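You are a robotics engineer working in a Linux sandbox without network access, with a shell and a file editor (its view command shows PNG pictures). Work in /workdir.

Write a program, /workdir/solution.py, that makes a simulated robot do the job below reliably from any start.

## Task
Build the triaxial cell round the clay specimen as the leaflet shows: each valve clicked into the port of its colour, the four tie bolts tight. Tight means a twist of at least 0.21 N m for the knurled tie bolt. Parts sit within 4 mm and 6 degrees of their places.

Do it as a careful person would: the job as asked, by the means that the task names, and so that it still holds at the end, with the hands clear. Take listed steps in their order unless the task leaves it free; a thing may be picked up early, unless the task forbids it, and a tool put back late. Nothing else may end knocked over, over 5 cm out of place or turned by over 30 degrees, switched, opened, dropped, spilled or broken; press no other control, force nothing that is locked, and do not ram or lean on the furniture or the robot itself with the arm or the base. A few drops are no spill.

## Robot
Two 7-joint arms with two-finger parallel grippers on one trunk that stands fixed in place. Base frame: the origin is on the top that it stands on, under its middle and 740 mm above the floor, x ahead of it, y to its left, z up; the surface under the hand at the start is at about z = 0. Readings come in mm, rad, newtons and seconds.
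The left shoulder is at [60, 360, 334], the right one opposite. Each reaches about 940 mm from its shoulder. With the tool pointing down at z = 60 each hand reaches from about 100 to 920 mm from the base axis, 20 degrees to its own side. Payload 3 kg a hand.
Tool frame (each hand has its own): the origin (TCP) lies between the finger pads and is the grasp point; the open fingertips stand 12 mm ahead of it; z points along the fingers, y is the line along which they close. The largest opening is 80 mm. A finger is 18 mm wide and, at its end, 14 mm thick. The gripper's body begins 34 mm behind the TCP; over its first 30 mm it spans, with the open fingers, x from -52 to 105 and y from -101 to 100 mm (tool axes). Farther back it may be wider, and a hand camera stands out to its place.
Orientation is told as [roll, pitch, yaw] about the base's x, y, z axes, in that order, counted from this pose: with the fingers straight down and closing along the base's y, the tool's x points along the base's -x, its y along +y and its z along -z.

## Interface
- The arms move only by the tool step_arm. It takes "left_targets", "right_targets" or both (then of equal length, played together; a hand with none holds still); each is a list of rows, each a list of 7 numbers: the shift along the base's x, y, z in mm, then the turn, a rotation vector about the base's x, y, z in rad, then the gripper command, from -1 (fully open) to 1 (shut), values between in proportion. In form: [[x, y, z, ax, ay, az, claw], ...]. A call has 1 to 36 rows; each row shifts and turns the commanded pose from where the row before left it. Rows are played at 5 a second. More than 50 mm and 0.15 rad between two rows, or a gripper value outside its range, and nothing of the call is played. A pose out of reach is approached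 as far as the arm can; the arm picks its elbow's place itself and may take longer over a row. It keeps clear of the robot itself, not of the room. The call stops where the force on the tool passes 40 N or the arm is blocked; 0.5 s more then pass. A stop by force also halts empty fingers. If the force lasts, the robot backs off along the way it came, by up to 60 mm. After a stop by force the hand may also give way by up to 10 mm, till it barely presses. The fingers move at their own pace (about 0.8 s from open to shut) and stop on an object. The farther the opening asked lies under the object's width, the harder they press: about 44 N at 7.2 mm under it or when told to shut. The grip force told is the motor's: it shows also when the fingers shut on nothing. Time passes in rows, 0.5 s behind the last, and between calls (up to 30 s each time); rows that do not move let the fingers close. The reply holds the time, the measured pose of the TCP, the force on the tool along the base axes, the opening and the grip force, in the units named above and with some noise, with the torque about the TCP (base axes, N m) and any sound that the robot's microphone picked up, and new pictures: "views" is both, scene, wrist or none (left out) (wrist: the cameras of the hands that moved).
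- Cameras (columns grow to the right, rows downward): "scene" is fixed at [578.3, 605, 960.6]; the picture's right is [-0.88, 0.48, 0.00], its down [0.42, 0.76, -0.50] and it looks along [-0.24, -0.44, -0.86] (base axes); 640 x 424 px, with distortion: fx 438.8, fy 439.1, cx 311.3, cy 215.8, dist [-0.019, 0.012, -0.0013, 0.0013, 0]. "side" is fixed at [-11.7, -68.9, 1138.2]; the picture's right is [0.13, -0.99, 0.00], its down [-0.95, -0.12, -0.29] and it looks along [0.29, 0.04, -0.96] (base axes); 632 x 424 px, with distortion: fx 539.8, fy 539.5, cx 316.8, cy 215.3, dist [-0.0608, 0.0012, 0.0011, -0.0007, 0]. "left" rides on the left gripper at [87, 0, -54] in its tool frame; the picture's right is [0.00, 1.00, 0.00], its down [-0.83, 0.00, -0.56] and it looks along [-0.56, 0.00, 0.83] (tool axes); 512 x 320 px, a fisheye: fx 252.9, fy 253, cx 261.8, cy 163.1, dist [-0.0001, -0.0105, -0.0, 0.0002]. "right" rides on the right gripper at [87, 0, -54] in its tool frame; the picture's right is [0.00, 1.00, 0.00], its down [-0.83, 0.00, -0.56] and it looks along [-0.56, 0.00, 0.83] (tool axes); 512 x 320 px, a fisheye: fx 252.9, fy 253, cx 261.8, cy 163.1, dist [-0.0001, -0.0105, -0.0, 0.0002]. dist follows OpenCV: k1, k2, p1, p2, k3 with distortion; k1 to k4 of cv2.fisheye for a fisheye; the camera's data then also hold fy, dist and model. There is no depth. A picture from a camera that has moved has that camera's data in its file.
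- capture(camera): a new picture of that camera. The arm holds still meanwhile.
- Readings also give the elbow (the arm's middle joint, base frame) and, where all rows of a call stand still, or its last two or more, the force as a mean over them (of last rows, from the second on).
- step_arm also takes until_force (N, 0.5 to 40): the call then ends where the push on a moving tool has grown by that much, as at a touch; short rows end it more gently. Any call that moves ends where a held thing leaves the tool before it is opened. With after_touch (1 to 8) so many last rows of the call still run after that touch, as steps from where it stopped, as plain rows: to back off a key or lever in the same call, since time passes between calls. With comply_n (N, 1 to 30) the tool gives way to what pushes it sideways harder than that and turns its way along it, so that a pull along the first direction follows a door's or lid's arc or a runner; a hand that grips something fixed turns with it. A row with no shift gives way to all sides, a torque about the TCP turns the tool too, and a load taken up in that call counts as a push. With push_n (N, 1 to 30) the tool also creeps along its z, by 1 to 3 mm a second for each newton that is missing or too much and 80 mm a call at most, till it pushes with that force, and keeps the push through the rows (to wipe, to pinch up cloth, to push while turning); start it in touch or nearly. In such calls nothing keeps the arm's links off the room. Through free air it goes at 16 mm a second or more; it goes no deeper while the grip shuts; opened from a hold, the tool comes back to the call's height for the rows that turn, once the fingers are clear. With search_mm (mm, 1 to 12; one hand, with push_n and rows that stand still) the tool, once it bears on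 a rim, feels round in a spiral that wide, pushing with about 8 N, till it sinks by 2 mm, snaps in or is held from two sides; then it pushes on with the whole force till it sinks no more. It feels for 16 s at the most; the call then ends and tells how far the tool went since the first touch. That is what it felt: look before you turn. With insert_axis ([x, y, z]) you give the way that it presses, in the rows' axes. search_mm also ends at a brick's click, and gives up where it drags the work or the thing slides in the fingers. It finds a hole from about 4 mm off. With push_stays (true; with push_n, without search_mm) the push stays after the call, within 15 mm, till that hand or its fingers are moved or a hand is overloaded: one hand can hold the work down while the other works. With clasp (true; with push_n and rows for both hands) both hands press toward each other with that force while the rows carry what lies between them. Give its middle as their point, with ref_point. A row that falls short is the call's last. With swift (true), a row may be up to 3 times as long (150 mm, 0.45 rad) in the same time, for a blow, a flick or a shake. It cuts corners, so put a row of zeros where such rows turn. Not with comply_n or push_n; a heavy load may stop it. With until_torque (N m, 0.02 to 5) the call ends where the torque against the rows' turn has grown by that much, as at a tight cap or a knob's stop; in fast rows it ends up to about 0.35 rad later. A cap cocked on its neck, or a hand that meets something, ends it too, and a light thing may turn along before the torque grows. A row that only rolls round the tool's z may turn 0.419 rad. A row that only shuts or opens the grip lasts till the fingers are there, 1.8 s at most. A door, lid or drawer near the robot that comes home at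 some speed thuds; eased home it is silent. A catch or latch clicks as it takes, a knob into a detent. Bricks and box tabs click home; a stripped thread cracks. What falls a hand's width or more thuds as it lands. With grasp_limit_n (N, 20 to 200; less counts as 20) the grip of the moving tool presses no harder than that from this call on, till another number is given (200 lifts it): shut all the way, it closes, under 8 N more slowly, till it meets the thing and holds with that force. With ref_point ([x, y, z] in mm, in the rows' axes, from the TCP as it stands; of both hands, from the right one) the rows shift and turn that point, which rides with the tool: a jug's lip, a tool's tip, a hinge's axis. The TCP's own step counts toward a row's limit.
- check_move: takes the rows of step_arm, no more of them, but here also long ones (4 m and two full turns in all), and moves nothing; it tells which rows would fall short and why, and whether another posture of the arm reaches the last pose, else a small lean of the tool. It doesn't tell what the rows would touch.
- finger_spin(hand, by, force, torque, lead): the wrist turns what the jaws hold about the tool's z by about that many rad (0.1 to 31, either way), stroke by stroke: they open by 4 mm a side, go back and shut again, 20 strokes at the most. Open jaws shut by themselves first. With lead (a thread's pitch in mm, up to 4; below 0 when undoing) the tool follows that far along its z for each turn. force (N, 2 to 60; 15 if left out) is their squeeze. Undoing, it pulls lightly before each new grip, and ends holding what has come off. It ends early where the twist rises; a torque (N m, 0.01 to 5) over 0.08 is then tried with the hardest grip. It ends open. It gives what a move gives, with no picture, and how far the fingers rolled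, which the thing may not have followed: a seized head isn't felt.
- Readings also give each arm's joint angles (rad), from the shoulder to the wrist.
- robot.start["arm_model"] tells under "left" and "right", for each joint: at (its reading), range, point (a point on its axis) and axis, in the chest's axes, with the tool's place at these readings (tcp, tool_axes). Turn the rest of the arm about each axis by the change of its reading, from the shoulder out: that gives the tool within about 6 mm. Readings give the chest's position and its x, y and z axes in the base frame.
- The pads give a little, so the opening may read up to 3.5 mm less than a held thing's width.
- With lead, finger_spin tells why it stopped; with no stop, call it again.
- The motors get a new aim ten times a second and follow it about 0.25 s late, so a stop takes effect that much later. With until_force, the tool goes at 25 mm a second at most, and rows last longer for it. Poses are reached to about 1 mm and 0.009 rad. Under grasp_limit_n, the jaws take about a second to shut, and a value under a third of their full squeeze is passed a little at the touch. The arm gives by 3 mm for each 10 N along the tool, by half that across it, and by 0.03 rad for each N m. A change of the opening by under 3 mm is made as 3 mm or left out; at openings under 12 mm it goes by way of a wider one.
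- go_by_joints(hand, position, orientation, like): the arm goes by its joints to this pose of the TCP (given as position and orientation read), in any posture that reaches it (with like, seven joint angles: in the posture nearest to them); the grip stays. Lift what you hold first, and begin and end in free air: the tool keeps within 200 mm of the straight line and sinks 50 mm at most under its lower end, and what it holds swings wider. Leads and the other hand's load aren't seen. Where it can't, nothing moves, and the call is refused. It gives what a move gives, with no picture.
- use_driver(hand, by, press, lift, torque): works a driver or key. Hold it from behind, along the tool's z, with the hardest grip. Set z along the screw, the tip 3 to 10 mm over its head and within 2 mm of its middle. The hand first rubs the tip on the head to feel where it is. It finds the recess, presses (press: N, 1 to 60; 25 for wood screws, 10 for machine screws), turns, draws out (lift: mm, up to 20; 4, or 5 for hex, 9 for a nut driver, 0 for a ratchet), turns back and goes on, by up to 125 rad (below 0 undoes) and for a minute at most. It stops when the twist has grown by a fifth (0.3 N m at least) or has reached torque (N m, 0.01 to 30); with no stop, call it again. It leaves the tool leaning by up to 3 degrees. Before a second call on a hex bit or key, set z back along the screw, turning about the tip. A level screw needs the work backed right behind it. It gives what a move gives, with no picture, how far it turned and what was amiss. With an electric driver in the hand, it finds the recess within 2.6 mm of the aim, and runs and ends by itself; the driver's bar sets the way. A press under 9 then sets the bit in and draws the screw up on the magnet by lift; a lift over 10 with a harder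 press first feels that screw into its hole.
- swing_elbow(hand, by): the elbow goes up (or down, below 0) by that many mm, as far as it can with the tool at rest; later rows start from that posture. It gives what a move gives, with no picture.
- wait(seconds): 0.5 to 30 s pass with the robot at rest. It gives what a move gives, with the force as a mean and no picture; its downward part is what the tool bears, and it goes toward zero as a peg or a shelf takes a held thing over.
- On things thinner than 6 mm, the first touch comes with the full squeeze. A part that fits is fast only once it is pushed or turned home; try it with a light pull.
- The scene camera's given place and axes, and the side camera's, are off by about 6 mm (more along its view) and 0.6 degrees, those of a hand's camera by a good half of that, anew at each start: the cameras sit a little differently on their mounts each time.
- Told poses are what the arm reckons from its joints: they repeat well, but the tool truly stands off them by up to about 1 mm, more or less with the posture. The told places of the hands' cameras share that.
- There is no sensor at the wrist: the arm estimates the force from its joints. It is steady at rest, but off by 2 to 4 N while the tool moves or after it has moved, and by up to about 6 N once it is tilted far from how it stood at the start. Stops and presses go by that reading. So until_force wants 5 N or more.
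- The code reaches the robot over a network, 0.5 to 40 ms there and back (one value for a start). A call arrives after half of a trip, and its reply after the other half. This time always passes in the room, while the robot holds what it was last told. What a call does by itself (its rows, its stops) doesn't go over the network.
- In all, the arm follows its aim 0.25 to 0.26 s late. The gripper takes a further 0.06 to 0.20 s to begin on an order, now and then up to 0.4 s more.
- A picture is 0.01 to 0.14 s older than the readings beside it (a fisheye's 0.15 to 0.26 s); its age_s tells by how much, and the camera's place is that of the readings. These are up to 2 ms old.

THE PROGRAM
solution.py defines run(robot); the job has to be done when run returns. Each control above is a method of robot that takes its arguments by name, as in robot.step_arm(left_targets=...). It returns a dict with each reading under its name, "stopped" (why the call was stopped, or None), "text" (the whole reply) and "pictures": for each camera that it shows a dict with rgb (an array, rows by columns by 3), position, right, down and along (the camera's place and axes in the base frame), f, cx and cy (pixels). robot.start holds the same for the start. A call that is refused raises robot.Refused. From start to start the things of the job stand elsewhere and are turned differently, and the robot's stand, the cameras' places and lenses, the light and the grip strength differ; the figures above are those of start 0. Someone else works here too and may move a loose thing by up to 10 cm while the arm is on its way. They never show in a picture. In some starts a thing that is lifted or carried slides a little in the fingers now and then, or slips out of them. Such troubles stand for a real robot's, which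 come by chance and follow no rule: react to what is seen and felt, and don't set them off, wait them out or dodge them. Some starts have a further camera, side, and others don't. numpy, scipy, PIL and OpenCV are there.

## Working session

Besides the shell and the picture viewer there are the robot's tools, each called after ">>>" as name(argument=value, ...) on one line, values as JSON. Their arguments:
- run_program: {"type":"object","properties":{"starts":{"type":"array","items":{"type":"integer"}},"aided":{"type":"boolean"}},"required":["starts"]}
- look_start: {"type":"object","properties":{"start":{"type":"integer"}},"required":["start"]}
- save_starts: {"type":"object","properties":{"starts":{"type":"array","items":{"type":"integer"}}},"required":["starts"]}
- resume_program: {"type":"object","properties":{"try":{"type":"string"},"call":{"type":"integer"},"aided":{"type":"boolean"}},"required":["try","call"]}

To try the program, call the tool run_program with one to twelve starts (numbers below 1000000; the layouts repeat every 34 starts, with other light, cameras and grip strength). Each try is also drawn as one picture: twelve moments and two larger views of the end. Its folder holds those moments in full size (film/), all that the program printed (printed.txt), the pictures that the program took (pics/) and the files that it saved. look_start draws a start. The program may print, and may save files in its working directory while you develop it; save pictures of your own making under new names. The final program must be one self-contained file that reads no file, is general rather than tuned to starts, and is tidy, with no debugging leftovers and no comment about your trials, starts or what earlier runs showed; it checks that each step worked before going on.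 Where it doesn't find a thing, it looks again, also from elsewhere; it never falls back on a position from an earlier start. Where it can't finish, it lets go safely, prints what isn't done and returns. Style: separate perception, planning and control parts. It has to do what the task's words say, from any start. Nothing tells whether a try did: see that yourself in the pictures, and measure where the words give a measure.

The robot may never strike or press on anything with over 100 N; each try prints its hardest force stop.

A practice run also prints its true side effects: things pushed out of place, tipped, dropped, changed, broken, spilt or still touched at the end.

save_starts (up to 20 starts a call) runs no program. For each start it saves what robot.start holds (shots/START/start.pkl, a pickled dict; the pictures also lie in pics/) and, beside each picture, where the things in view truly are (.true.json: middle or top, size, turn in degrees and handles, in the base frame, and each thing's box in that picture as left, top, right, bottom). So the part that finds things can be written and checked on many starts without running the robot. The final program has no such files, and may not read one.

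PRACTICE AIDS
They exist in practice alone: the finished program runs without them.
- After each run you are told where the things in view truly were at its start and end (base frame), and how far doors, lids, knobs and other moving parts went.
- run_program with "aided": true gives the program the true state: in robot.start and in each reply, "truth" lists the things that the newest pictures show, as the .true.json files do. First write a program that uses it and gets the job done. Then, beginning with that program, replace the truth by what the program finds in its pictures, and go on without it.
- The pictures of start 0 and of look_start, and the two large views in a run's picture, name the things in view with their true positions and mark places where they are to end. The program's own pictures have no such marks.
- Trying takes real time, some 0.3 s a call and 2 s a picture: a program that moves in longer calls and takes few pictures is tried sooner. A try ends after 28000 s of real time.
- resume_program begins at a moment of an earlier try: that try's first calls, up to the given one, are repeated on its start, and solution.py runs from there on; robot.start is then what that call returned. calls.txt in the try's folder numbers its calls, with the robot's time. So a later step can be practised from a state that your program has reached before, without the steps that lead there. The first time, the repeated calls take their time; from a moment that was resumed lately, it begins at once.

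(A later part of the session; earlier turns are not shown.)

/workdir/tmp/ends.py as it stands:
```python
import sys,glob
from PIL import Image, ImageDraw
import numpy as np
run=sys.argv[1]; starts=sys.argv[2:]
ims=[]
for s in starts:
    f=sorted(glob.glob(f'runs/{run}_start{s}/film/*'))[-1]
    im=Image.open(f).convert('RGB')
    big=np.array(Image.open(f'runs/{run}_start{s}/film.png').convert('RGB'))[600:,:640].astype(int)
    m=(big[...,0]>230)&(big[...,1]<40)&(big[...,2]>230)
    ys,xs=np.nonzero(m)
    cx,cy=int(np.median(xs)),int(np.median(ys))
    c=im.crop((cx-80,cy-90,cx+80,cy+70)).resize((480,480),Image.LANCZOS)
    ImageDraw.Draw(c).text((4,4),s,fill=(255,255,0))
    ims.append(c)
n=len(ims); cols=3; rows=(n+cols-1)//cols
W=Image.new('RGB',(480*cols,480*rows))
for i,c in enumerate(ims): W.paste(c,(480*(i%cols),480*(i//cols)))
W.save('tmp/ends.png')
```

View /workdir/tmp/c.png

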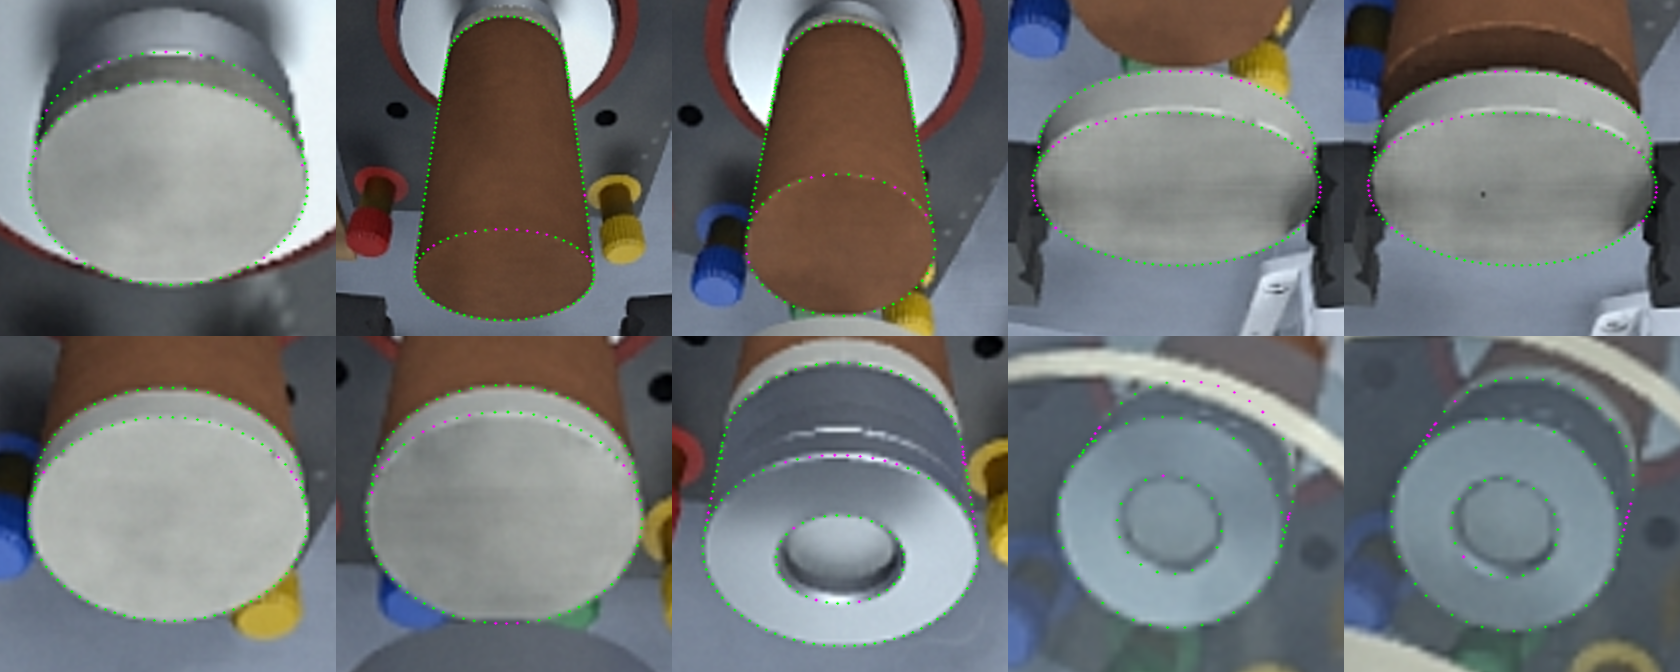

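```bash
cd /workdir; md5sum solution.py; ls src; grep -n "note_loss\|self.lost" src/*.py; cat src/k_steps.py
```

```text
be59ea0d12e770d89e15258b10d92191  solution.py
a_head.py
b_geom.py
c_parts.py
d1_view.py
d2_looks.py
d3_find.py
d4_stock.py
e_kin.py
f_plan.py
g_moves.py
h_ctrl.py
j_job.py
k_steps.py
src/j_job.py:17:        self.lost = {}
src/j_job.py:183:        self.things[name] = as_fallen(name, pose, self.lost.pop(name, self.things.get(name, pose)))
src/j_job.py:193:            self.lost[name] = known
src/j_job.py:211:        last = self.lost.get(name)
src/j_job.py:287:                self.lost[name] = pose
src/j_job.py:308:                self.lost[name] = planned
src/j_job.py:339:            self.things[name] = self.lost[name] = before.shifted(0.8 * (end.p - start.p))
src/j_job.py:420:            self.lost[name] = self.things[name]
src/j_job.py:478:    def note_loss(self, name, pose):
src/j_job.py:486:        self.lost[name] = settled(name, pose)
src/j_job.py:493:                self.note_loss(arm.load, arm.pose * arm.held)
src/j_job.py:498:        for name in list(self.lost):
src/k_steps.py:194:                self.lost[name] = self.things[name]
src/k_steps.py:473:        self.lost.clear()
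# ============================================================================
# The job: the leaflet's steps
# ============================================================================

# Where each stacked part's underside comes to rest, and the height that it must clear to get there.
SEATS = {"ring": (22.0, 44), "stone 1": (44.0, 44), "specimen": (50.4, 50.4), "stone 2": (126.4, 126.4),
         "cap": (132.8, 132.8), "chamber": (27.0, 154), "plate": (161.0, 167)}
PLATE_TOP = SEATS["plate"][0] + PLATE_FACE
BUSH_TOP = 207.0
VALVE_SEAT = 12.0
THREAD_START, NEARLY_HOME, THREAD_END = 19.3, 12.7, 11.5
LEAD = 1.25 / (2 * np.pi)
FIRST_TURN, LAST_PULL, AT_ONCE = 1.2, 0.7, 0.6
PISTON_SEAT = 148.5
ANVIL_SOCKET = 11.5
LAST_RODS = (BOLTS[-1], "piston")
PATIENCE = 6000.0


class Builder(Workshop):
    """The steps of the leaflet."""

    def __init__(self, robot):
        super().__init__(robot)
        self.snug = set()
        self.attempt = 0

    # ---- setting a part on the cell ----

    def refit(self, view, name):
        """The pose of a part of the cell, brought up to date if there is a view."""
        if view:
            self.locate(view, self.landmark)
            if self.landmark == "plate":
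                base = measure([self.of(view, "base")], "base", self.things["base"], vec(1, 1, 0, 0, 0, 0.01), reach=3)
                if base.quality > 0.7 and base.seen > 60:
                    self.things["base"] = base.pose
        return self.things[name]

    def seat_on(self, name, height, point=(0, 0, 0)):
        """A seat is a function from a view, or None, to a point and the direction up from it."""
        return lambda view: (vec(self.refit(view, name)(point)[:2], height), EZ)

    def setting_plan(self, arm, name, held, seat, depth):
        """A plan for setting a held part on its seat, from well above what lies depth above that; or None."""
        point, base = seat(None)[0], self.things["base"]
        cell = [part for part in ["base"] + self.fitted if kind_of(part) not in ("valve", "bolt")]
        beneath = cell if SHAPES["base"][0].at(base).distance(point * [1, 1, 0]) < 1 else []
        yaw, twist = base.yaw if name == "plate" else None, FIRST_TURN if name in BOLTS else 0.0
        options = setting_options(held, point, depth + 35, yaw, twist)
        return self.best_plan([arm], options, beneath + [name], GRIPS[kind_of(name)].width)

    def fetch(self, name, seat, depth):
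        """Gets a part into a hand that has room to set it on its seat; returns that arm.

        A hold that has failed again and again is given up for a new one.  The anvil is seen to
        while there still is a rod to reach it with.
        """
        for arm in self.arms:
            if arm.load and (arm.load != name or arm.troubles_with_hold > 1):
                self.put_away(arm)
        if self.attempt < 4 and not any(arm.load for arm in self.arms):
            self.rake_out("anvil" if name in LAST_RODS else name)
        grip = GRIPS[kind_of(name)]
        holds = {arm: arm.held if arm.load == name and arm.grip.use == "fit" else
                 Pose.tool([0, grip.offset, grip.height]).inverse() for arm in self.arms}
        self.able = [arm for arm in self.arms if self.setting_plan(arm, name, holds[arm], seat, depth)] or self.arms
        return self.take(name)

    def bring(self, arm, seat, depth):
        """Carries the load to above its seat, and returns the tool pose that sets it there."""
        for _ in range(3):
            plan = self.setting_plan(arm, arm.load, arm.held, seat, depth)
            if plan is None:
                raise Trouble(f"the {arm.hand} hand has no room to fit the {arm.load}")
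            self.enter(plan)
            tool = self.aim(arm, plan.option.way[-2], seat)
            change = plan.option.way[-2].twist_to(tool)
            if norm(change[:3]) < 12 and norm(change[3:]) < 0.2:
                return tool
        raise Trouble(f"the {arm.load} does not come to its place")

    def aim(self, arm, tool, seat):
        """Corrects a tool pose for setting the load on its seat, by a picture of both."""
        view = self.rig.look(arm)
        self.check_load(arm, view)
        point, axis = seat(view)
        return aligned(tool, arm.held, point, axis, self.things["base"].yaw if arm.load == "plate" else None)

    def hover(self, arm, seat, depth):
        """Brings the load to just above what lies depth above its seat; returns the seated tool pose."""
        first = self.bring(arm, seat, depth)
        self.approach(arm, first, first.R @ arm.held.axis, depth + 8)
        tool = self.aim(arm, first, seat)
        if norm(tool.p - first.p) > 12:
            raise Trouble(f"the {arm.load} or its place has moved")
        return tool

    def dab(self, arm, tool, sink, pivot=0.0, proof=None):
        """Dabs round an opening with the load's end until that sinks in; returns how far off it went in.

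        At the tool pose the end is thought to be level with the opening's rim.  Once in, it sinks
        freely by sink.  With a pivot, the load is not shifted but swung about a point that far up it.
        A proof is a test of being in, for where the rim's height is in doubt.
        """
        end, axes = tool(arm.held.p), axes_at(tool, arm.held)
        spread = vec(0.7 + norm(arm.held.p) / 250, 1.2 if pivot else 0.7) * (1 + self.attempt / 3)
        rim, touches, up = -0.5, [], axes[2]
        for _ in range(25):
            offset = likeliest_spot([t[:2] for t in touches if t[2] > rim - sink / 2], spread) @ axes[:2]
            trial = swung(tool, end + pivot * up, end, offset) if pivot else tool.shifted(offset)
            above = trial.shifted((rim + (3 if touches else 6.5)) * up)
            if pivot:
                arm.glide(above, 40)
            arm.settle(above, 0.5, pivot)
            self.lower(arm, trial.shifted((rim - sink - 1) * up), along=pivot)
            touch = axes @ (arm.pose(arm.held.p) - end)
            sunk = touch[2] < rim - sink / 2
            if ((sunk or not touches) and proof()) if proof else sunk:
                return touch[:2] @ axes[:2]
            rim = max(rim, touch[2])
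            touches.append(touch)
            arm.glide(arm.pose.shifted((rim + 3 - dot(arm.pose(arm.held.p) - end, up)) * up), 20)
        raise Trouble(f"the {arm.load} does not find its way in")

    def thread(self, arm, seat, depth, sink):
        """Feeds the load's end into an opening that lies depth above its seat; returns the seated tool pose."""
        tool = self.hover(arm, seat, depth)
        return tool.shifted(self.dab(arm, tool.shifted(depth * tool.R @ arm.held.axis), sink))

    def gauge(self, arm, tool, doubt):
        """Learns by a touch how far a rod hangs out of the fingers; returns by how much more than was thought.

        At the tool pose its end is thought, to within doubt, to rest on a face.
        """
        arm.glide(tool.shifted(doubt * EZ), 30)
        more = self.lower(arm, tool, 7, beyond=doubt) + 0.5
        if more < 2 - doubt:
            raise Trouble(f"the {arm.load} meets nothing beside its hole")
        arm.held = arm.held.shifted(-more * arm.held.axis)
        arm.glide(arm.pose.shifted(4 * EZ), 20)
        return more

    def start_rod(self, arm, seat, depth, sink):
        """Starts a long rod into its hole and stands it straight; returns the seated tool pose.

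        Where its end goes in tells how it hangs in the fingers.
        """
        if arm.troubles_with_hold:
            self.sight_rod(arm)
        tool = self.hover(arm, seat, depth + 6)
        point, up, closing = tool(arm.held.p), tool.R @ arm.held.axis, tool.R[:, 1]
        inward = heading(bearing(self.things["base"].p - point))
        tool = tool.shifted(self.gauge(arm, tool.shifted(depth * up + 11 * inward), 14) * up)
        offset = 0.8 * self.dab(arm, tool.shifted(depth * up), sink)
        aside = closing * dot(offset, closing)
        arm.held = tool.inverse() * swung(tool * arm.held, tool.p, point, aside - offset)
        tool = aligned(tool, arm.held, point + aside, up)
        arm.settle(tool.shifted(dot(arm.pose.p - tool.p, up) * up))
        return tool

    def press(self, arm, tool, most, is_home):
        """Pushes the load down by short steps until it is home or the push has grown by most; tells which."""
        unloaded = arm.force[2]
        for _ in range(14):
            step = vec(0.6 * (tool.p - arm.pose.p)[:2], -1.8, 0, 0, 0)
            if is_home() or arm.force[2] - unloaded > most or arm.shift(step, 10):
                break
        return is_home()

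    def release(self, arm, height):
        """Lets go of a part that is fitted at that height."""
        name, pose = arm.load, self.let_go(arm)
        self.things[name] = Pose.flat(vec(pose.p[:2], height), pose.yaw)
        self.fitted.append(name)
        self.leave(arm)

    def inspect(self, name, arm, allowed):
        """Makes sure that a part sits on the cell's axis; if not, it counts as not fitted.

        The first look is taken by the arm that has just set it there, if there is one.
        """
        view = arm and self.rig.look(arm)
        for yaw in (0.0, 2.1, None):
            if view:
                if name != "plate":
                    self.refit(view, name)
                views = [self.of(view, name)]
                fit = measure_around(views, name, self.things[name])
                if fit.quality > look_of(name).least - 0.05 and is_marked(views, name, fit.pose):
                    break
            if yaw is None:
                self.fitted.remove(name)
                self.lost[name] = self.things[name]
                raise Trouble(f"the {name} is not on the cell")
            view = self.view_from(self.things[name].p, 260, yaw)
        self.things[name] = fit.pose
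        marks = BOLT_HOLES if name == "plate" else np.zeros((1, 3))
        off = cdist(fit.pose(marks)[:, :2], self.things["base"](marks)[:, :2]).min(1).max()
        if off > min(allowed + 0.5 * self.attempt, 3.5):
            self.fitted.remove(name)
            raise Trouble(f"the {name} sits {off:.1f} mm off")

    # ---- a rod as a tool ----

    def is_cornered(self, name):
        """Whether a short part lies where no finger gets at it."""
        if kind_of(name) not in ("valve", *STUBBY) or name not in self.things:
            return False
        pose, gone = self.things[name], LAST_RODS if name == "anvil" else ()
        return all(self.cost_of(name, pose, ways, self.arms, gone) > 20 for ways in (grasps, pinches, self.shoves))

    def raking_cost(self, name, rod, arm):
        """What it costs an arm to take a rod from the rack and to push a part with it."""
        if rod in self.fitted or rod not in self.things or self.things[rod].axis[2] < 0.8:
            return np.inf
        taking = self.cost_of(rod, self.things[rod], grasps, [arm])
        if taking > 20:
            return np.inf
        held = Pose.tool(GRIPS[kind_of(rod)].height * EZ).inverse()
        return taking + self.cost_of(name, self.things[name], self.pokes(rod, held), [arm], [rod])

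    def rake_out(self, name):
        """If a part is cornered, pushes it out with the end of a rod that is borrowed from the rack."""
        if not self.is_cornered(name):
            return
        costs = {choice: self.raking_cost(name, *choice) for choice in itertools.product((*BOLTS, "piston"), self.arms)}
        rod, arm = min(costs, key=costs.get)
        if costs[rod, arm] > 50:
            return
        self.pick(rod, grasps, [arm])
        for _ in range(4):
            self.check_load(arm, self.rig.look(arm))
            self.shove(name, self.pokes(rod, arm.held), [arm])
            if not self.is_cornered(name):
                break
        self.sight_rod(arm)
        self.put_away(arm)

    def put_away(self, arm):
        """Frees a hand: a rod goes back into its hole in the rack if it will, anything else onto the table."""
        def home(view):
            return self.homes[name], EZ

        name, depth = arm.load, RACK_TOP - RACK_FLOOR
        may_go_home = name in self.homes and arm.grip.use == "fit" and arm.troubles_with_hold < 4
        if not (may_go_home and self.setting_plan(arm, name, arm.held, home, depth + 6)):
            return self.set_aside(arm)
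        if self.lower(arm, self.start_rod(arm, home, depth, 8.0), 8, speed=20) > 12:
            raise Trouble(f"the {name} sticks in the rack")
        self.let_go(arm)
        self.things[name] = Pose(self.homes[name])
        self.leave(arm)

    # ---- the steps ----

    def fit_valve(self, name):
        if name in self.fitted:
            return
        seat, depth = self.seat_on("base", VALVE_SEAT, PORTS[VALVES.index(name)]), DECK + 0.6 - VALVE_SEAT
        arm = self.fetch(name, seat, depth)
        self.rig.sounds.clear()
        tool = self.thread(arm, seat, depth, 2.9)
        if not self.press(arm, tool, 29, lambda: any("snap" in sound for sound in self.rig.sounds)):
            raise Trouble(f"the {name} does not click")
        self.release(arm, VALVE_SEAT)

    def fit_valves(self):
        """Fits the valves, each time the one that is easiest to grasp."""
        failures = {name: 0 for name in VALVES if name not in self.fitted}
        while failures:
            costs = {name: self.cost_of(name, pose, arms=self.arms)
                     for name, pose in self.things.items() if name in failures}
            name = min(failures, key=lambda name: 100 * failures[name] + min(costs.get(name, 50), 50))
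            try:
                self.persist(self.fit_valve, name, attempts=3)
                del failures[name]
            except Trouble:
                failures[name] += 1
                self.persist(self.empty_hands, attempts=4)
                if failures[name] == 3:
                    raise

    def stack(self, name):
        arm = None
        if name not in self.fitted:
            height, clears = SEATS[name]
            let_go_at = SPIGOT_TOP + 0.7 if name == "ring" else height
            seat = self.seat_on("chamber" if name == "plate" else "base", let_go_at)
            arm = self.fetch(name, seat, clears - let_go_at)
            tool = self.hover(arm, seat, clears - let_go_at)
            # A part that only has to stand on a face may have slid in the fingers, and then touches it early.
            early = 8.0 if kind_of(name) in FACE_TO_FACE else 2.5
            for level in sorted({clears - let_go_at + 3.5, 12 if name == "chamber" else 3.5}, reverse=True):
                speed = 25 if name == "chamber" else 8
                short = self.lower(arm, tool.shifted(level * EZ), 8 if level > 4 else 6, speed=speed)
                if short > max(early - level, 3):
                    raise Trouble(f"something is in the way of the {name}")
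                arm.settle(tool.shifted((level + max(short, 0)) * EZ), 0.5)
            if self.lower(arm, tool, beyond=0 if name == "ring" else 1.5) > early:
                raise Trouble(f"the {name} does not go down to its seat")
            self.release(arm, height)
        self.inspect(name, arm, 3.0 if name == "ring" else 2.0)

    def bolt_seat(self, name):
        """The line from a bolt's threaded hole in the base through the plate's hole above it."""
        def seat(view):
            above = self.refit(view, "plate")(BOLT_HOLES + PLATE_FACE * EZ)
            thread = self.things["base"](BOLT_HOLES[BOLTS.index(name)] + THREAD_START * EZ)
            return thread, unit(above[norm(above - thread).argmin()] - thread)
        return seat

    def catch_thread(self, arm, tool):
        """Feels for the base's hole with a bolt that runs through the plate, and starts it in the thread.

        At the tool pose its end is thought to be level with the deck.  The grip is light, so that
        the bolt can give when the thread draws it in.
        """
        def is_fast():
            return arm.holds and arm.starts_thread(FIRST_TURN)

        arm.set_opening(0, 20)
        try:
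            self.dab(arm, tool, DECK - THREAD_START - 0.3, PLATE_TOP - 5 - DECK, is_fast)
        except Trouble:
            if not is_fast():
                raise

    def insert_bolt(self, name):
        """Feeds a bolt through the plate and starts it in its thread."""
        if name in self.fitted:
            return
        seat, depth = self.bolt_seat(name), PLATE_TOP - THREAD_START
        arm = self.fetch(name, seat, depth + 6)
        tool = self.start_rod(arm, seat, depth, 8.0)
        up = tool.R @ arm.held.axis
        for height in np.linspace(depth - 10, 10, 4)[1:]:
            if self.lower(arm, tool.shifted(height * up), 10, speed=25, along=depth - height) > 3:
                raise Trouble(f"the {name} sticks in the plate")
        self.catch_thread(arm, tool.shifted((DECK - THREAD_START) * up))
        arm.way_out = WayOut(arm.pose.p + HOVER * EZ, EZ)
        self.release(arm, THREAD_START - FIRST_TURN * LEAD)

    def head_of(self, name, view=None):
        """Where a bolt in the cell is to be gripped."""
        foot, up = self.bolt_seat(name)(view)
        return vec((foot + up * (PLATE_TOP - THREAD_START))[:2], self.things[name].p[2] + GRIPS["bolt"].height)

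    def sink(self, name, by):
        """Notes that a bolt has gone down by that much."""
        bolt = self.things[name]
        self.things[name] = bolt.shifted(-min(by, bolt.p[2] - THREAD_END) * EZ)

    def strokes(self, name, angles):
        """Grips a bolt's head again and again; yields the arm and the angle that it may turn by each time."""
        grip, head = GRIPS["bolt"], self.head_of(name)
        plan = self.best_plan(self.arms, winding_options(head, angles), [name])
        if plan is None:
            raise Trouble(f"no hand has room to turn the {name}")
        arm = self.enter(plan)
        aimed = plan.option.way[-2].shifted(self.head_of(name, self.rig.look(arm)) - head)

        def tool():
            return Pose(vec(aimed.p[:2], self.things[name].p[2] + grip.height), aimed.R)

        self.approach(arm, tool(), guarded=22)
        arm.way_out = WayOut(plan.option.way[-1].p, EZ)
        for _ in range(int(7 * np.pi / plan.option.note.angle) + 9):
            self.grasp(arm, name, Pose(tool().p - grip.height * EZ), grip)
            arm.load = None
            yield arm, plan.option.note.angle
            arm.set_opening(grip.release)
            arm.roll(-arm.rolled_since(aimed))
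            arm.settle(tool())
        raise Trouble(f"the {name} turns and turns without getting tight")

    def take_hand_off(self, arm):
        arm.set_opening(arm.grip.release)
        self.leave(arm)

    def run_down(self, name):
        """Screws a bolt nearly home."""
        for arm, stroke in self.strokes(name, (4.4, 3.2, 2.0, 1.2)):
            to_go = (self.things[name].p[2] - NEARLY_HOME) / LEAD
            stroke = np.clip(to_go, 0.3, stroke)
            arm.shift(vec(0, 0, -0.7, 0, 0, 0), 10)
            if arm.roll(stroke):
                raise Trouble(f"the {name} does not turn")
            self.sink(name, stroke * LEAD)
            if to_go - stroke < 0.3:
                return self.take_hand_off(arm)

    def draw_tight(self, name):
        """Turns a bolt until it resists two new grips at once, so that the fingers slip on it.

        That takes well over the twist asked for.  Returns the angle that it turned without resisting.
        """
        given, firm = 0.0, 0
        for arm, stroke in self.strokes(name, (2.0, 1.2) if name in self.snug else (3.8, 2.6, 2.0, 1.2)):
            turned, resisted = arm.wind(stroke - LAST_PULL, 0.12)
            if resisted:
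                arm.roll(LAST_PULL, 0.12)
            self.sink(name, turned * LEAD)
            given, firm = given + turned, firm + 1 if resisted and turned < AT_ONCE else 0
            if firm == 2:
                self.snug.add(name)
                self.take_hand_off(arm)
                return given

    def tighten(self):
        """Runs the bolts down and draws them tight crosswise, round by round, until none gives any more."""
        for name in BOLTS:
            self.persist(self.run_down, name, attempts=4)
        for _ in range(5):
            if max([self.persist(self.draw_tight, name, attempts=4) for name in BOLTS]) < 2 * AT_ONCE:
                return
        print("The bolts still gave a little in the last round.")

    def find_recess(self, arm, tool):
        """Lowers the piston into the cap's recess.  If it rests on the rim, twisting it draws the cap to the middle."""
        self.lower(arm, tool, 6, beyond=6, speed=5)
        for angle in (0.6, -1.2, 1.2, -0.6, None):
            if arm.pose.p[2] < tool.p[2] + 2.5:
                return
            if angle:
                arm.twist(angle, down=1.2)
        raise Trouble("the piston does not reach the cap's recess")

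    def fit_piston(self, name):
        """Pushes the piston through the bush, in which it rubs, down into the cap's recess."""
        if name in self.fitted:
            return
        seat, depth = self.seat_on("plate", PISTON_SEAT), BUSH_TOP - PISTON_SEAT
        arm = self.fetch(name, seat, depth + 6)
        tool = self.start_rod(arm, seat, depth, 5.0)
        for height in (38, 20, 9):
            if arm.shift(vec(arm.way_to(tool.shifted(height * EZ), depth - height - 20), 0, 0, 0), 15):
                raise Trouble("the piston sticks in the bush")
        self.find_recess(arm, tool)
        self.release(arm, (arm.pose * arm.held).p[2])

    def fit_anvil(self, name):
        arm = None
        if name not in self.fitted:
            height = self.things["piston"].p[2] + TURNED["piston"][0][2] - ANVIL_SOCKET
            seat = self.seat_on("plate", height)
            arm = self.fetch(name, seat, ANVIL_SOCKET)
            tool = self.thread(arm, seat, ANVIL_SOCKET, 5.5)
            self.press(arm, tool, 12, lambda: arm.pose.p[2] < tool.p[2] + 1.8)
            if arm.pose.p[2] > tool.p[2] + 3:
                raise Trouble("the anvil does not go down on the piston")
            self.release(arm, height)
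        self.inspect(name, arm, 3.0)

    # ---- the whole ----

    def persist(self, step, *arguments, attempts=8):
        """Does a step; after a trouble it puts things right and tries again."""
        for self.attempt in range(attempts):
            try:
                if self.attempt:
                    self.recover()
                return step(*arguments)
            except Trouble as trouble:
                print(f"Trouble: {trouble}.")
                for arm in self.arms:
                    arm.troubles_with_hold += 1
                if self.attempt == attempts - 1 or self.rig.reply["clock"] > PATIENCE:
                    raise

    def empty_hands(self):
        """Gets the hands out of the work, and puts away what they hold."""
        self.lost.clear()
        self.recover()
        for arm in self.arms:
            if arm.load:
                self.put_away(arm)

    def stand_back(self):
        self.empty_hands()
        for arm in self.arms:
            self.park(arm)

    def steps(self):
        """The leaflet's steps in their order, each with its title."""
        def tried(step, *arguments):
            return lambda: self.persist(step, *arguments)

        return [("finding the parts", tried(self.get_bearings)), ("valves", self.fit_valves),
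                *[(name, tried(self.stack, name)) for name in SEATS],
                *[(name, tried(self.insert_bolt, name)) for name in BOLTS], ("tightening", self.tighten),
                ("piston", tried(self.fit_piston, "piston")), ("anvil", tried(self.fit_anvil, "anvil"))]


def run(robot):
    job = Builder(robot)
    steps = job.steps()
    try:
        while steps:
            steps[0][1]()
            steps.pop(0)
        print("The cell is built.")
    except Exception as error:
        print(f"Stopped: {error}. Not done:", ", ".join(title for title, _ in steps))
    try:
        job.persist(job.stand_back, attempts=4)
    except Exception as error:
        print(f"The arms could not be taken back to their places of rest: {error}.")
```

```bash
cd /workdir; sed -n 165,260p src/j_job.py; sed -n 470,520p src/j_job.py; grep -n "def settled" -A22 src/*.py; grep -n "FACE_TO_FACE =" src/*.py; grep -n "def as_fallen" -A16 src/*.py
```

```text
    def of(self, view, name):
        """The view as far as nothing else hides that part in it."""
        loads = {arm.load: arm.pose * arm.held for arm in self.arms if arm.load}
        return view.behind(solids_of({**self.things, **loads}, [name]))

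    @property
    def landmark(self):
        """The part by which the cell is found: the base, until the plate hides it."""
        return "plate" if "plate" in self.fitted else "base"

    def note(self, name, pose):
        """Notes where a part is; the rest of the cell goes along with its landmark."""
        if name == self.landmark == "plate":
            pose = Pose.flat(pose.p, self.things[name].yaw + wrap(pose.yaw - self.things[name].yaw, np.pi / 2))
        if name == self.landmark:
            moved = pose * self.things[name].inverse()
            for part in {"base", *self.fitted} & set(self.things):
                self.things[part] = moved * self.things[part]
        self.things[name] = as_fallen(name, pose, self.lost.pop(name, self.things.get(name, pose)))

    def locate(self, view, name):
        """Finds a resting part in a close view, at its known place or not far from it."""
        view, known = self.of(view, name), self.things[name]
        fit = measure_around([view], name, known)
        pose = fit.pose
        if fit.quality < look_of(name).least - 0.05:
            pose = find([view], name, self.things, [(resting_as(name, known), known.p, 130)])
        if pose is None:
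            self.lost[name] = known
            raise Trouble(f"the {name} is not where it was")
        self.note(name, pose)
        return self.things[name]

    def view_from(self, point, distance, yaw, slant=0.0):
        """A picture of a point from about that far and that side, taken by the free hand that gets the best view."""
        free = [arm for arm in self.arms if not arm.load]
        room = self.rig.room(free[0])
        screens = [solid for solid in room.solids + room.own if solid.distance(point) > 10]
        options = viewing_options(free[0].eye, point, distance, yaw, 1.0, (slant, 0.3 - slant, 0.15, 0.5, 0.7), screens)
        plan = self.best_plan(free, options, [])
        if plan is None:
            raise Trouble("no hand has room for a look")
        return self.rig.look(self.enter(plan))

    def lookouts(self, name):
        """Yields pictures in which to search for a part, with the trials for that: near by first, then all over."""
        last = self.lost.get(name)
        as_it_was = [(resting_as(name, last), last.p, 130)] if last else []

        def trials(centre, reach):
            return as_it_was + (hiding_places(name, self.things, centre, reach) if name != self.landmark else [])

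        if last:
            yield [self.view_from(last.p - 50 * heading(yaw), 310, yaw) for yaw in (0, 2.1, -2.1)], trials(last.p, 190)
        for yaw in (0.0, np.pi / 2) if not any(arm.load for arm in self.arms) else ():
            yield self.survey(yaw), trials(TABLE_MIDDLE, TABLE_REACH)

    def examine(self, name, pose):
        """Looks closely at a part that may have tumbled; returns how it truly lies, or None if it is not there."""
        if kind_of(name) not in (*LOW_GRIPS, *STUBBY) and pose.axis[2] > 0.8:
            return pose
        middle, size = middle_of(name, pose), TURNED[kind_of(name)][-1][2]
        self.things[name] = pose
        try:
            views = [self.of(self.view_from(middle, 165 + size / 3, yaw, 0.3), name) for yaw in (1.0, 3.1, -1.0)]
        finally:
            del self.things[name]
        found = find(views, name, self.things, hiding_places(name, self.things, middle, 20 + size / 2))
        return confirmed(views, name, [found, pose] if found else [pose])

    def seek(self, name):
        """Searches for a part that has gone astray."""
        if name != self.landmark:
            self.things.pop(name, None)
        ruled_out = []
        for views, trials in self.lookouts(name):
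            views = [self.of(view, name) for view in views]
            pose = rod_in_rack(views, name, self.things) if kind_of(name) in RODS else None
            if pose:
                return self.note(name, pose)
            for _ in range(3):
                guess = find(views, name, self.things, trials, ruled_out)
                if guess is None:
                    break
                pose = self.examine(name, guess)
                if pose:
                    return self.note(name, pose)
                ruled_out.append(guess.p)
        raise Trouble(f"the {name} is not to be found")

    # ---- grasping and letting go ----

    def check_grip(self, arm):
        if not arm.holds:
            raise Trouble(f"the {arm.load} has left the hand")

            elif arm.grip.use == "fit" and arm in self.able and arm.held.axis[2] < -0.7:
                return arm
            elif arm.grip.use == "pass" and self.rig.other(arm) in self.able:
                self.hand_over(arm)
            else:
                self.set_aside(arm)
        raise Trouble(f"the {name} does not come into a hand as it should")

    def note_loss(self, name, pose):
        """Notes where a part has gone that left the hand at that pose.  A bolt in the plate stays in its hole."""
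        if name in BOLTS and "plate" in self.fitted:
            holes = self.things["plate"](BOLT_HOLES)
            hole = holes[norm(holes - pose.p).argmin()]
            if norm((hole - pose.p)[:2]) < 10 and pose.p[2] < hole[2]:
                self.things[name] = Pose(vec(hole[:2], DECK))
                return
        self.lost[name] = settled(name, pose)

    def recover(self):
        """Brings the hands back into free air after a trouble, and looks for what has gone astray."""
        for arm in sorted(self.arms, key=lambda arm: arm.way_out is None):
            arm.rest()
            if arm.load and not arm.holds:
                self.note_loss(arm.load, arm.pose * arm.held)
                arm.load = None
            if not arm.load and arm.asked_opening == 0:
                arm.set_opening(arm.grip.release)
            self.leave(arm)
        for name in list(self.lost):
            self.seek(name)


src/d4_stock.py:115:def settled(name, pose):
src/d4_stock.py-116-    """The rest on the table that a part comes to when it is let go at that pose.  A slanting rod topples."""
src/d4_stock.py-117-    rest, kept = nearest_rest(name, pose).pose, SHAPES[kind_of(name)][0].pose.p
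src/d4_stock.py-118-    if kind_of(name) in RODS and 0.2 < pose.axis[2] < 0.9:
src/d4_stock.py-119-        rest, kept = look_of(name).rests[1].pose, np.zeros(3)
src/d4_stock.py-120-    yaw = bearing(pose.axis) if abs(rest.axis[2]) < 0.8 else pose.yaw - rest.yaw
src/d4_stock.py-121-    turned = Pose.flat([0, 0, 0], yaw) * rest
src/d4_stock.py-122-    return turned.shifted((pose(kept) - turned(kept)) * [1, 1, 0])
src/d4_stock.py-123-
src/d4_stock.py-124-
src/d4_stock.py-125-def take_stock(views):
src/d4_stock.py-126-    """The poses of all things that the pictures of the table show."""
src/d4_stock.py-127-    things = {}
src/d4_stock.py-128-    for name in STOCK:
src/d4_stock.py-129-        pose = find(views, name, things, [(look_of(name).rests[0], TABLE_MIDDLE, TABLE_REACH)])
src/d4_stock.py-130-        if pose:
src/d4_stock.py-131-            things[name] = pose
src/d4_stock.py-132-            views = [view.behind(solids_of({name: pose})) for view in views]
src/d4_stock.py-133-    bolts = [things[name].p for name in BOLTS if name in things]
src/d4_stock.py-134-    if "bolt rack" in things and bolts:
src/d4_stock.py-135-        holes = things["bolt rack"](RACK_HOLES)
src/d4_stock.py-136-        things["piston"] = LOOKS["piston"].rests[0].pose.shifted(holes[cdist(holes, bolts).min(1).argmax()])
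src/d4_stock.py-137-    return things
src/c_parts.py:30:FACE_TO_FACE = ("stone", "specimen", "cap")
src/d4_stock.py:107:def as_fallen(name, pose, last):
src/d4_stock.py-108-    """A lying part whose ends look alike: its top has fallen away from where it stood, or points the way it did."""
src/d4_stock.py-109-    if name not in REVERSIBLE or abs(pose.axis[2]) > 0.8:
src/d4_stock.py-110-        return pose
src/d4_stock.py-111-    topward = last.axis if abs(last.axis[2]) < 0.8 else (middle_of(name, pose) - last.p) * [1, 1, 0]
src/d4_stock.py-112-    return pose if dot(pose.axis, topward) > 0 else end_for_end(name, pose)
src/d4_stock.py-113-
src/d4_stock.py-114-
src/d4_stock.py-115-def settled(name, pose):
src/d4_stock.py-116-    """The rest on the table that a part comes to when it is let go at that pose.  A slanting rod topples."""
src/d4_stock.py-117-    rest, kept = nearest_rest(name, pose).pose, SHAPES[kind_of(name)][0].pose.p
src/d4_stock.py-118-    if kind_of(name) in RODS and 0.2 < pose.axis[2] < 0.9:
src/d4_stock.py-119-        rest, kept = look_of(name).rests[1].pose, np.zeros(3)
src/d4_stock.py-120-    yaw = bearing(pose.axis) if abs(rest.axis[2]) < 0.8 else pose.yaw - rest.yaw
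src/d4_stock.py-121-    turned = Pose.flat([0, 0, 0], yaw) * rest
src/d4_stock.py-122-    return turned.shifted((pose(kept) - turned(kept)) * [1, 1, 0])
src/d4_stock.py-123-
```

```bash
cd /workdir; timeout 60 python3 tmp/ends.py 068 167 168 170 171 174 180 183 189 195; ls -la tmp/ends.png
```

```text
-rw-r--r-- 1 agent agent 1393653 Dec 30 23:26 tmp/ends.png
```

View /workdir/tmp/ends.png

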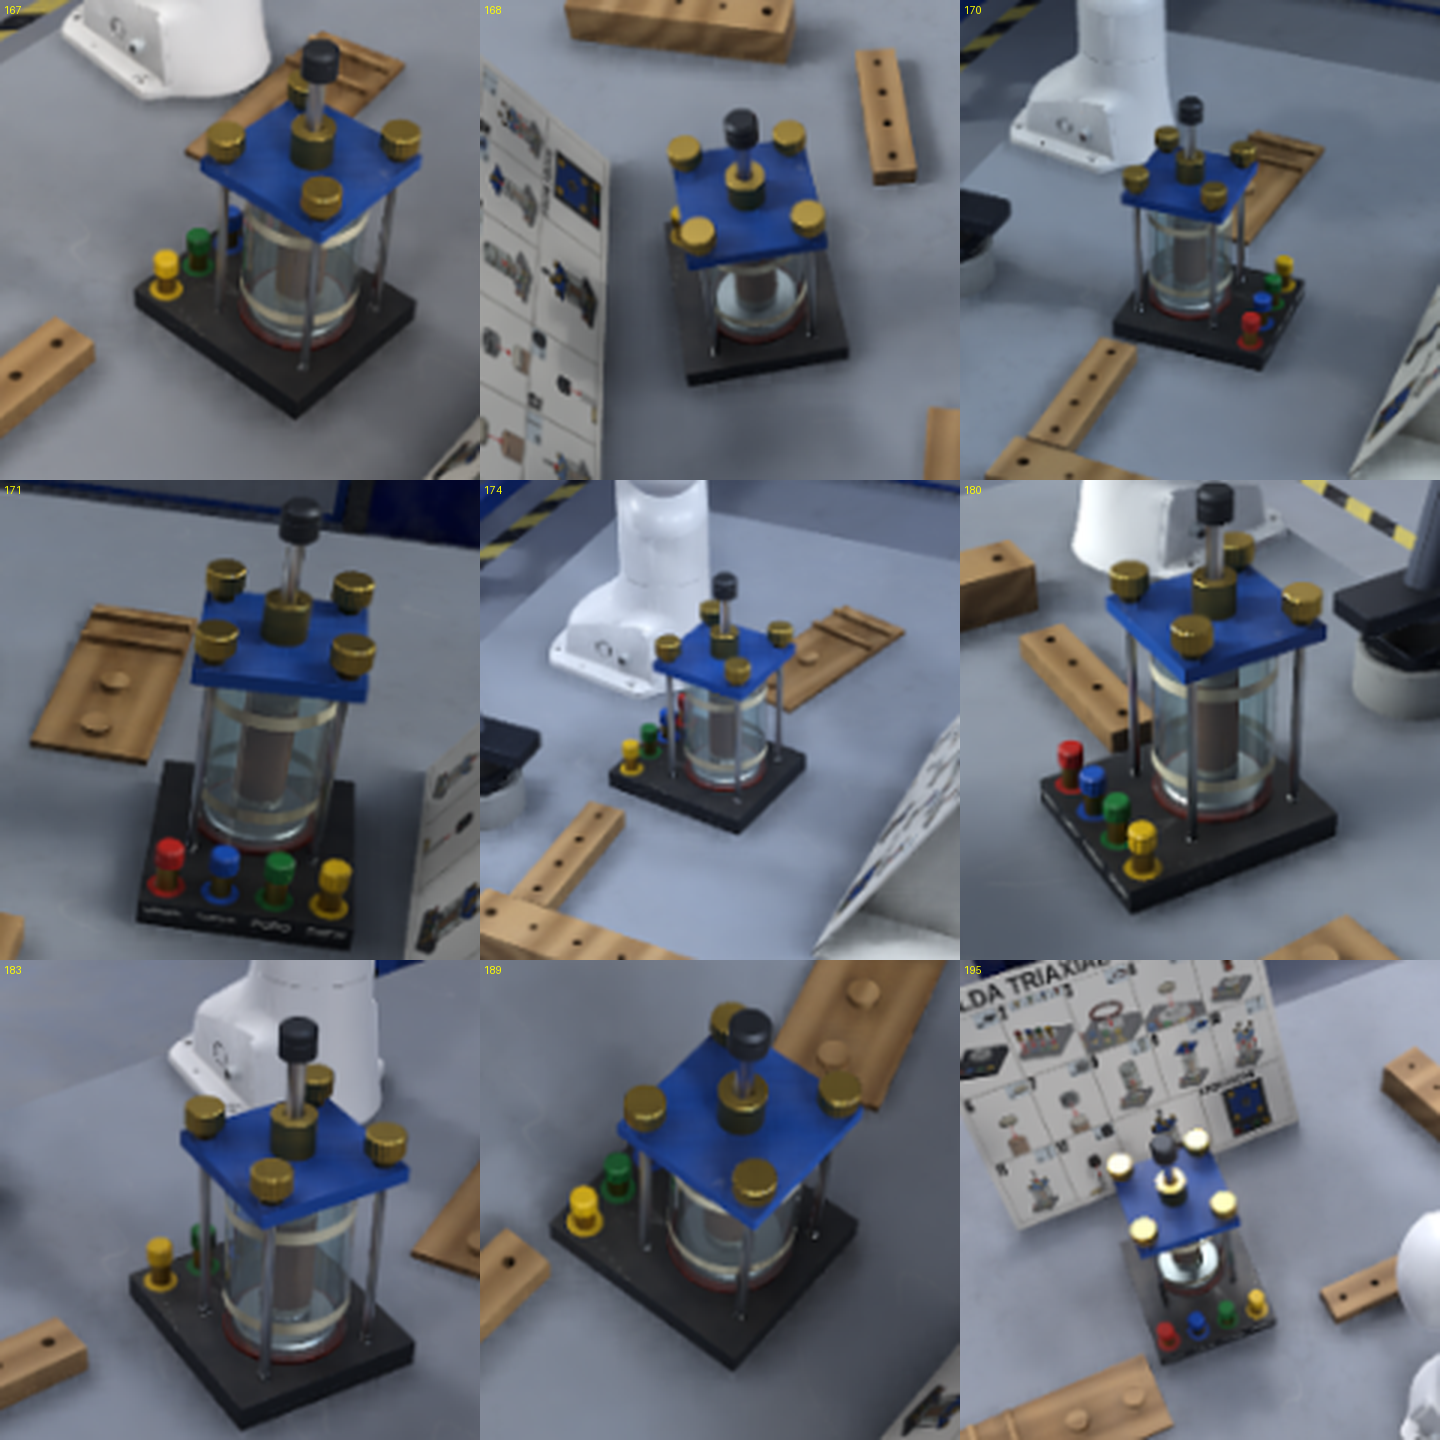

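```bash
cd /workdir; grep -n "def resting_as" -A10 src/*.py; grep -n "def nearest_rest" -A10 src/*.py; grep -n "^def find" -A40 src/d*.py | head -120; sed -n 452,476p src/j_job.py; sed -n 262,312p src/j_job.py
```

```text
src/d4_stock.py:17:def resting_as(name, pose):
src/d4_stock.py-18-    """The way of resting that is most like that pose, at its height."""
src/d4_stock.py-19-    rest = nearest_rest(name, pose)
src/d4_stock.py-20-    return rest._replace(pose=Pose(vec(rest.pose.p[:2], pose.p[2]), rest.pose.R))
src/d4_stock.py-21-
src/d4_stock.py-22-
src/d4_stock.py-23-def hiding_places(name, things, centre, reach):
src/d4_stock.py-24-    """Trials for a part that may have fallen over, and may lie on top of a flat thing or lean on it."""
src/d4_stock.py-25-    look = look_of(name)
src/d4_stock.py-26-    trials = [(rest, centre, reach) for rest in (*look.rests, *look.leanings)]
src/d4_stock.py-27-    loose = [rest for rest in look.rests if rest.pose.axis[2] < 0.8 or rest.pose.p[2] == 0]
src/d4_stock.py:12:def nearest_rest(name, pose):
src/d4_stock.py-13-    """The way of resting that is most like that pose."""
src/d4_stock.py-14-    return min(look_of(name).rests[::-1], key=lambda rest: abs(rest.pose.axis[2] - pose.axis[2]))
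src/d4_stock.py-15-
src/d4_stock.py-16-
src/d4_stock.py-17-def resting_as(name, pose):
src/d4_stock.py-18-    """The way of resting that is most like that pose, at its height."""
src/d4_stock.py-19-    rest = nearest_rest(name, pose)
src/d4_stock.py-20-    return rest._replace(pose=Pose(vec(rest.pose.p[:2], pose.p[2]), rest.pose.R))
src/d4_stock.py-21-
src/d4_stock.py-22-
src/d4_stock.py:63:def find(views, name, things, trials, ruled_out=()):
src/d4_stock.py-64-    """Searches the pictures for a part by trials (rest, centre, reach); returns its pose or None."""
src/d4_stock.py-65-    look = look_of(name)
src/d4_stock.py-66-    taken = [*ruled_out, *(pose.p for other, pose in things.items() if other != name and look_of(other) is look)]
src/d4_stock.py-67-    best, most = None, look.least
src/d4_stock.py-68-    for rest, middle, extent in trials:
src/d4_stock.py-69-        leans = any(rest is leaning for leaning in look.leanings)
src/d4_stock.py-70-        for score, pose in search(views, rest, middle, extent, count=4):
src/d4_stock.py-71-            if score + 1 > 2 * most and all(norm(pose.p - p) > 15 for p in taken):
src/d4_stock.py-72-                fit = measure(views, name, pose, ASKEW if leans else ON_TABLE, reach=6 if leans else 4)
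src/d4_stock.py-73-                merit = (score + fit.quality * min(fit.seen / 40, 1)) / 2 - rest.handicap
src/d4_stock.py-74-                if merit > most and may_lie(views, name, fit.pose, things):
src/d4_stock.py-75-                    best, most = fit.pose, merit
src/d4_stock.py-76-    return best and measure_around(views, name, best).pose
src/d4_stock.py-77-
src/d4_stock.py-78-
src/d4_stock.py-79-def confirmed(views, name, guesses):
src/d4_stock.py-80-    """The pose near one of the guesses that close pictures from several sides bear out best, or None."""
src/d4_stock.py-81-    best, most = None, look_of(name).least - 0.05
src/d4_stock.py-82-    for guess, (spread, handicap) in itertools.product(guesses, ((ON_TABLE, 0.0), (ASKEW, 0.05))):
src/d4_stock.py-83-        fit = measure(views, name, guess, spread, reach=6)
src/d4_stock.py-84-        if fit.quality - handicap > most and is_marked(views, name, fit.pose):
src/d4_stock.py-85-            best, most = fit.pose, fit.quality - handicap
src/d4_stock.py-86-    return right_way_up(views, name, best) if best and name in STUBBY and abs(best.axis[2]) > 0.8 else best
src/d4_stock.py-87-
src/d4_stock.py-88-
src/d4_stock.py-89-def rod_in_rack(views, name, things):
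src/d4_stock.py-90-    """A bolt's or the piston's pose if the pictures show it standing in a free hole of the rack, else None."""
src/d4_stock.py-91-    holes = things["bolt rack"](RACK_HOLES)
src/d4_stock.py-92-    others = [pose.p for other, pose in things.items() if other != name and kind_of(other) in RODS]
src/d4_stock.py-93-    fits = [measure(views, name, look_of(name).rests[0].pose.shifted(hole), IN_RACK, reach=9)
src/d4_stock.py-94-            for hole in holes if all(norm(hole - p) > 20 for p in others)]
src/d4_stock.py-95-    best = max(fits, key=lambda fit: fit.quality * min(fit.seen / 30, 1), default=None)
src/d4_stock.py-96-    return best.pose if best and best.quality > 0.58 and best.seen > 15 else None
src/d4_stock.py-97-
src/d4_stock.py-98-
src/d4_stock.py-99-def right_way_up(views, name, pose):
src/d4_stock.py-100-    """Tells by the hole in one face of a short part whether it stands upright or on its head; returns that pose."""
src/d4_stock.py-101-    (radius, on_top), size = STUBBY[name], TURNED[name][0][2]
src/d4_stock.py-102-    top = pose(size / 2 * EZ) + size / 2 * EZ
src/d4_stock.py-103-    shows = clue_values(views, edge_clue([(radius, 0)], spacing=3), top[None], np.eye(3)[None])[0] > 0.4
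        pose = measure([view], name, giver.pose * giver.held, vec(1.5, 1.5, 1.5, 0.01, 0.01, 0.01), reach=6).pose
        tools = [option.way[0] for option in taking_options(giver.pose, pose, grip)]
        take = min(tools, key=lambda tool: norm(taker.pose.twist_to(tool)[3:]))
        self.approach(taker, take, -take.axis, guarded=18)
        self.grasp(taker, name, pose, grip)
        self.let_go(giver)
        giver.way_out = WayOut(backed_off(giver.pose).p, -giver.pose.axis)
        self.leave(giver)
        self.leave(taker)
        if kind_of(name) in RODS:
            self.sight_rod(taker)

    def take(self, name):
        """Gets a part, by its top, into a hand that is able to fit it; returns that arm."""
        for _ in range(12):
            arm = next((arm for arm in self.arms if arm.load == name), None)
            if arm is None:
                self.get_at(name)
            elif arm.grip.use == "fit" and arm in self.able and arm.held.axis[2] < -0.7:
                return arm
            elif arm.grip.use == "pass" and self.rig.other(arm) in self.able:
                self.hand_over(arm)
            else:
                self.set_aside(arm)
        raise Trouble(f"the {name} does not come into a hand as it should")
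        """Makes sure that the hand still holds its load, and sees how it lies there now."""
        self.check_grip(arm)
        fit = measure_held(view, arm.load, arm.held)
        if fit.quality > 0.3:
            arm.held = fit.pose

    def sight_rod(self, arm):
        """Holds a rod out for the other hand to see from the side, where even a slight swing in the fingers shows."""
        other, side = self.rig.other(arm), arm.chain.side
        self.park(other)
        self.go(arm, hovering_options(vec(300, 60 * side, 0), 400, 0.0))
        middle = middle_of(arm.load, arm.pose * arm.held)
        self.go(other, viewing_options(other.eye, middle, 220, side * np.pi / 2, 6.0, (1.1, 0.9, 1.3)))
        fit = measure_swing(self.of(self.rig.look(other), arm.load), arm.load, arm.pose, arm.held)
        self.check_grip(arm)
        if fit.quality > 0.5:
            arm.held = fit.pose

    def grasp(self, arm, name, pose, grip):
        tool = arm.pose
        arm.set_opening(0, grip.force)
        width = arm.opening
        if abs(width - grip.width) > 3 if grip.width else width < 5:
            arm.set_opening(grip.opening)
            if name not in self.fitted and name in self.things:
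                self.lost[name] = pose
            raise Trouble(f"the jaws shut to {width:.0f} mm on the {name}")
        arm.load, arm.grip, arm.held = name, grip._replace(width=width), closed_on(tool, pose, grip)
        arm.troubles_with_hold = 0

    def let_go(self, arm):
        """Opens the jaws; returns where that leaves the load."""
        pose = arm.pose * arm.held
        arm.set_opening(arm.grip.release)
        arm.load = None
        return pose

    def reach_for(self, name, options_for, arms):
        """Brings a hand above a part by the best of options_for(name, pose), and takes a close look.

        Returns the arm, and the plan with its way corrected by that look.
        """
        for _ in range(4):
            planned = self.things[name]
            plan = self.best_plan(arms, options_for(name, planned), [name])
            if plan is None:
                self.lost[name] = planned
                raise Trouble(f"no hand has room at the {name}")
            arm, spot = self.enter(plan), plan.option.note.height * EZ
            pose = self.locate(self.rig.look(arm), name)
            twist = vec(pose(spot) - planned(spot), rotvec_of(turn_onto(planned.axis, pose.axis)))
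```

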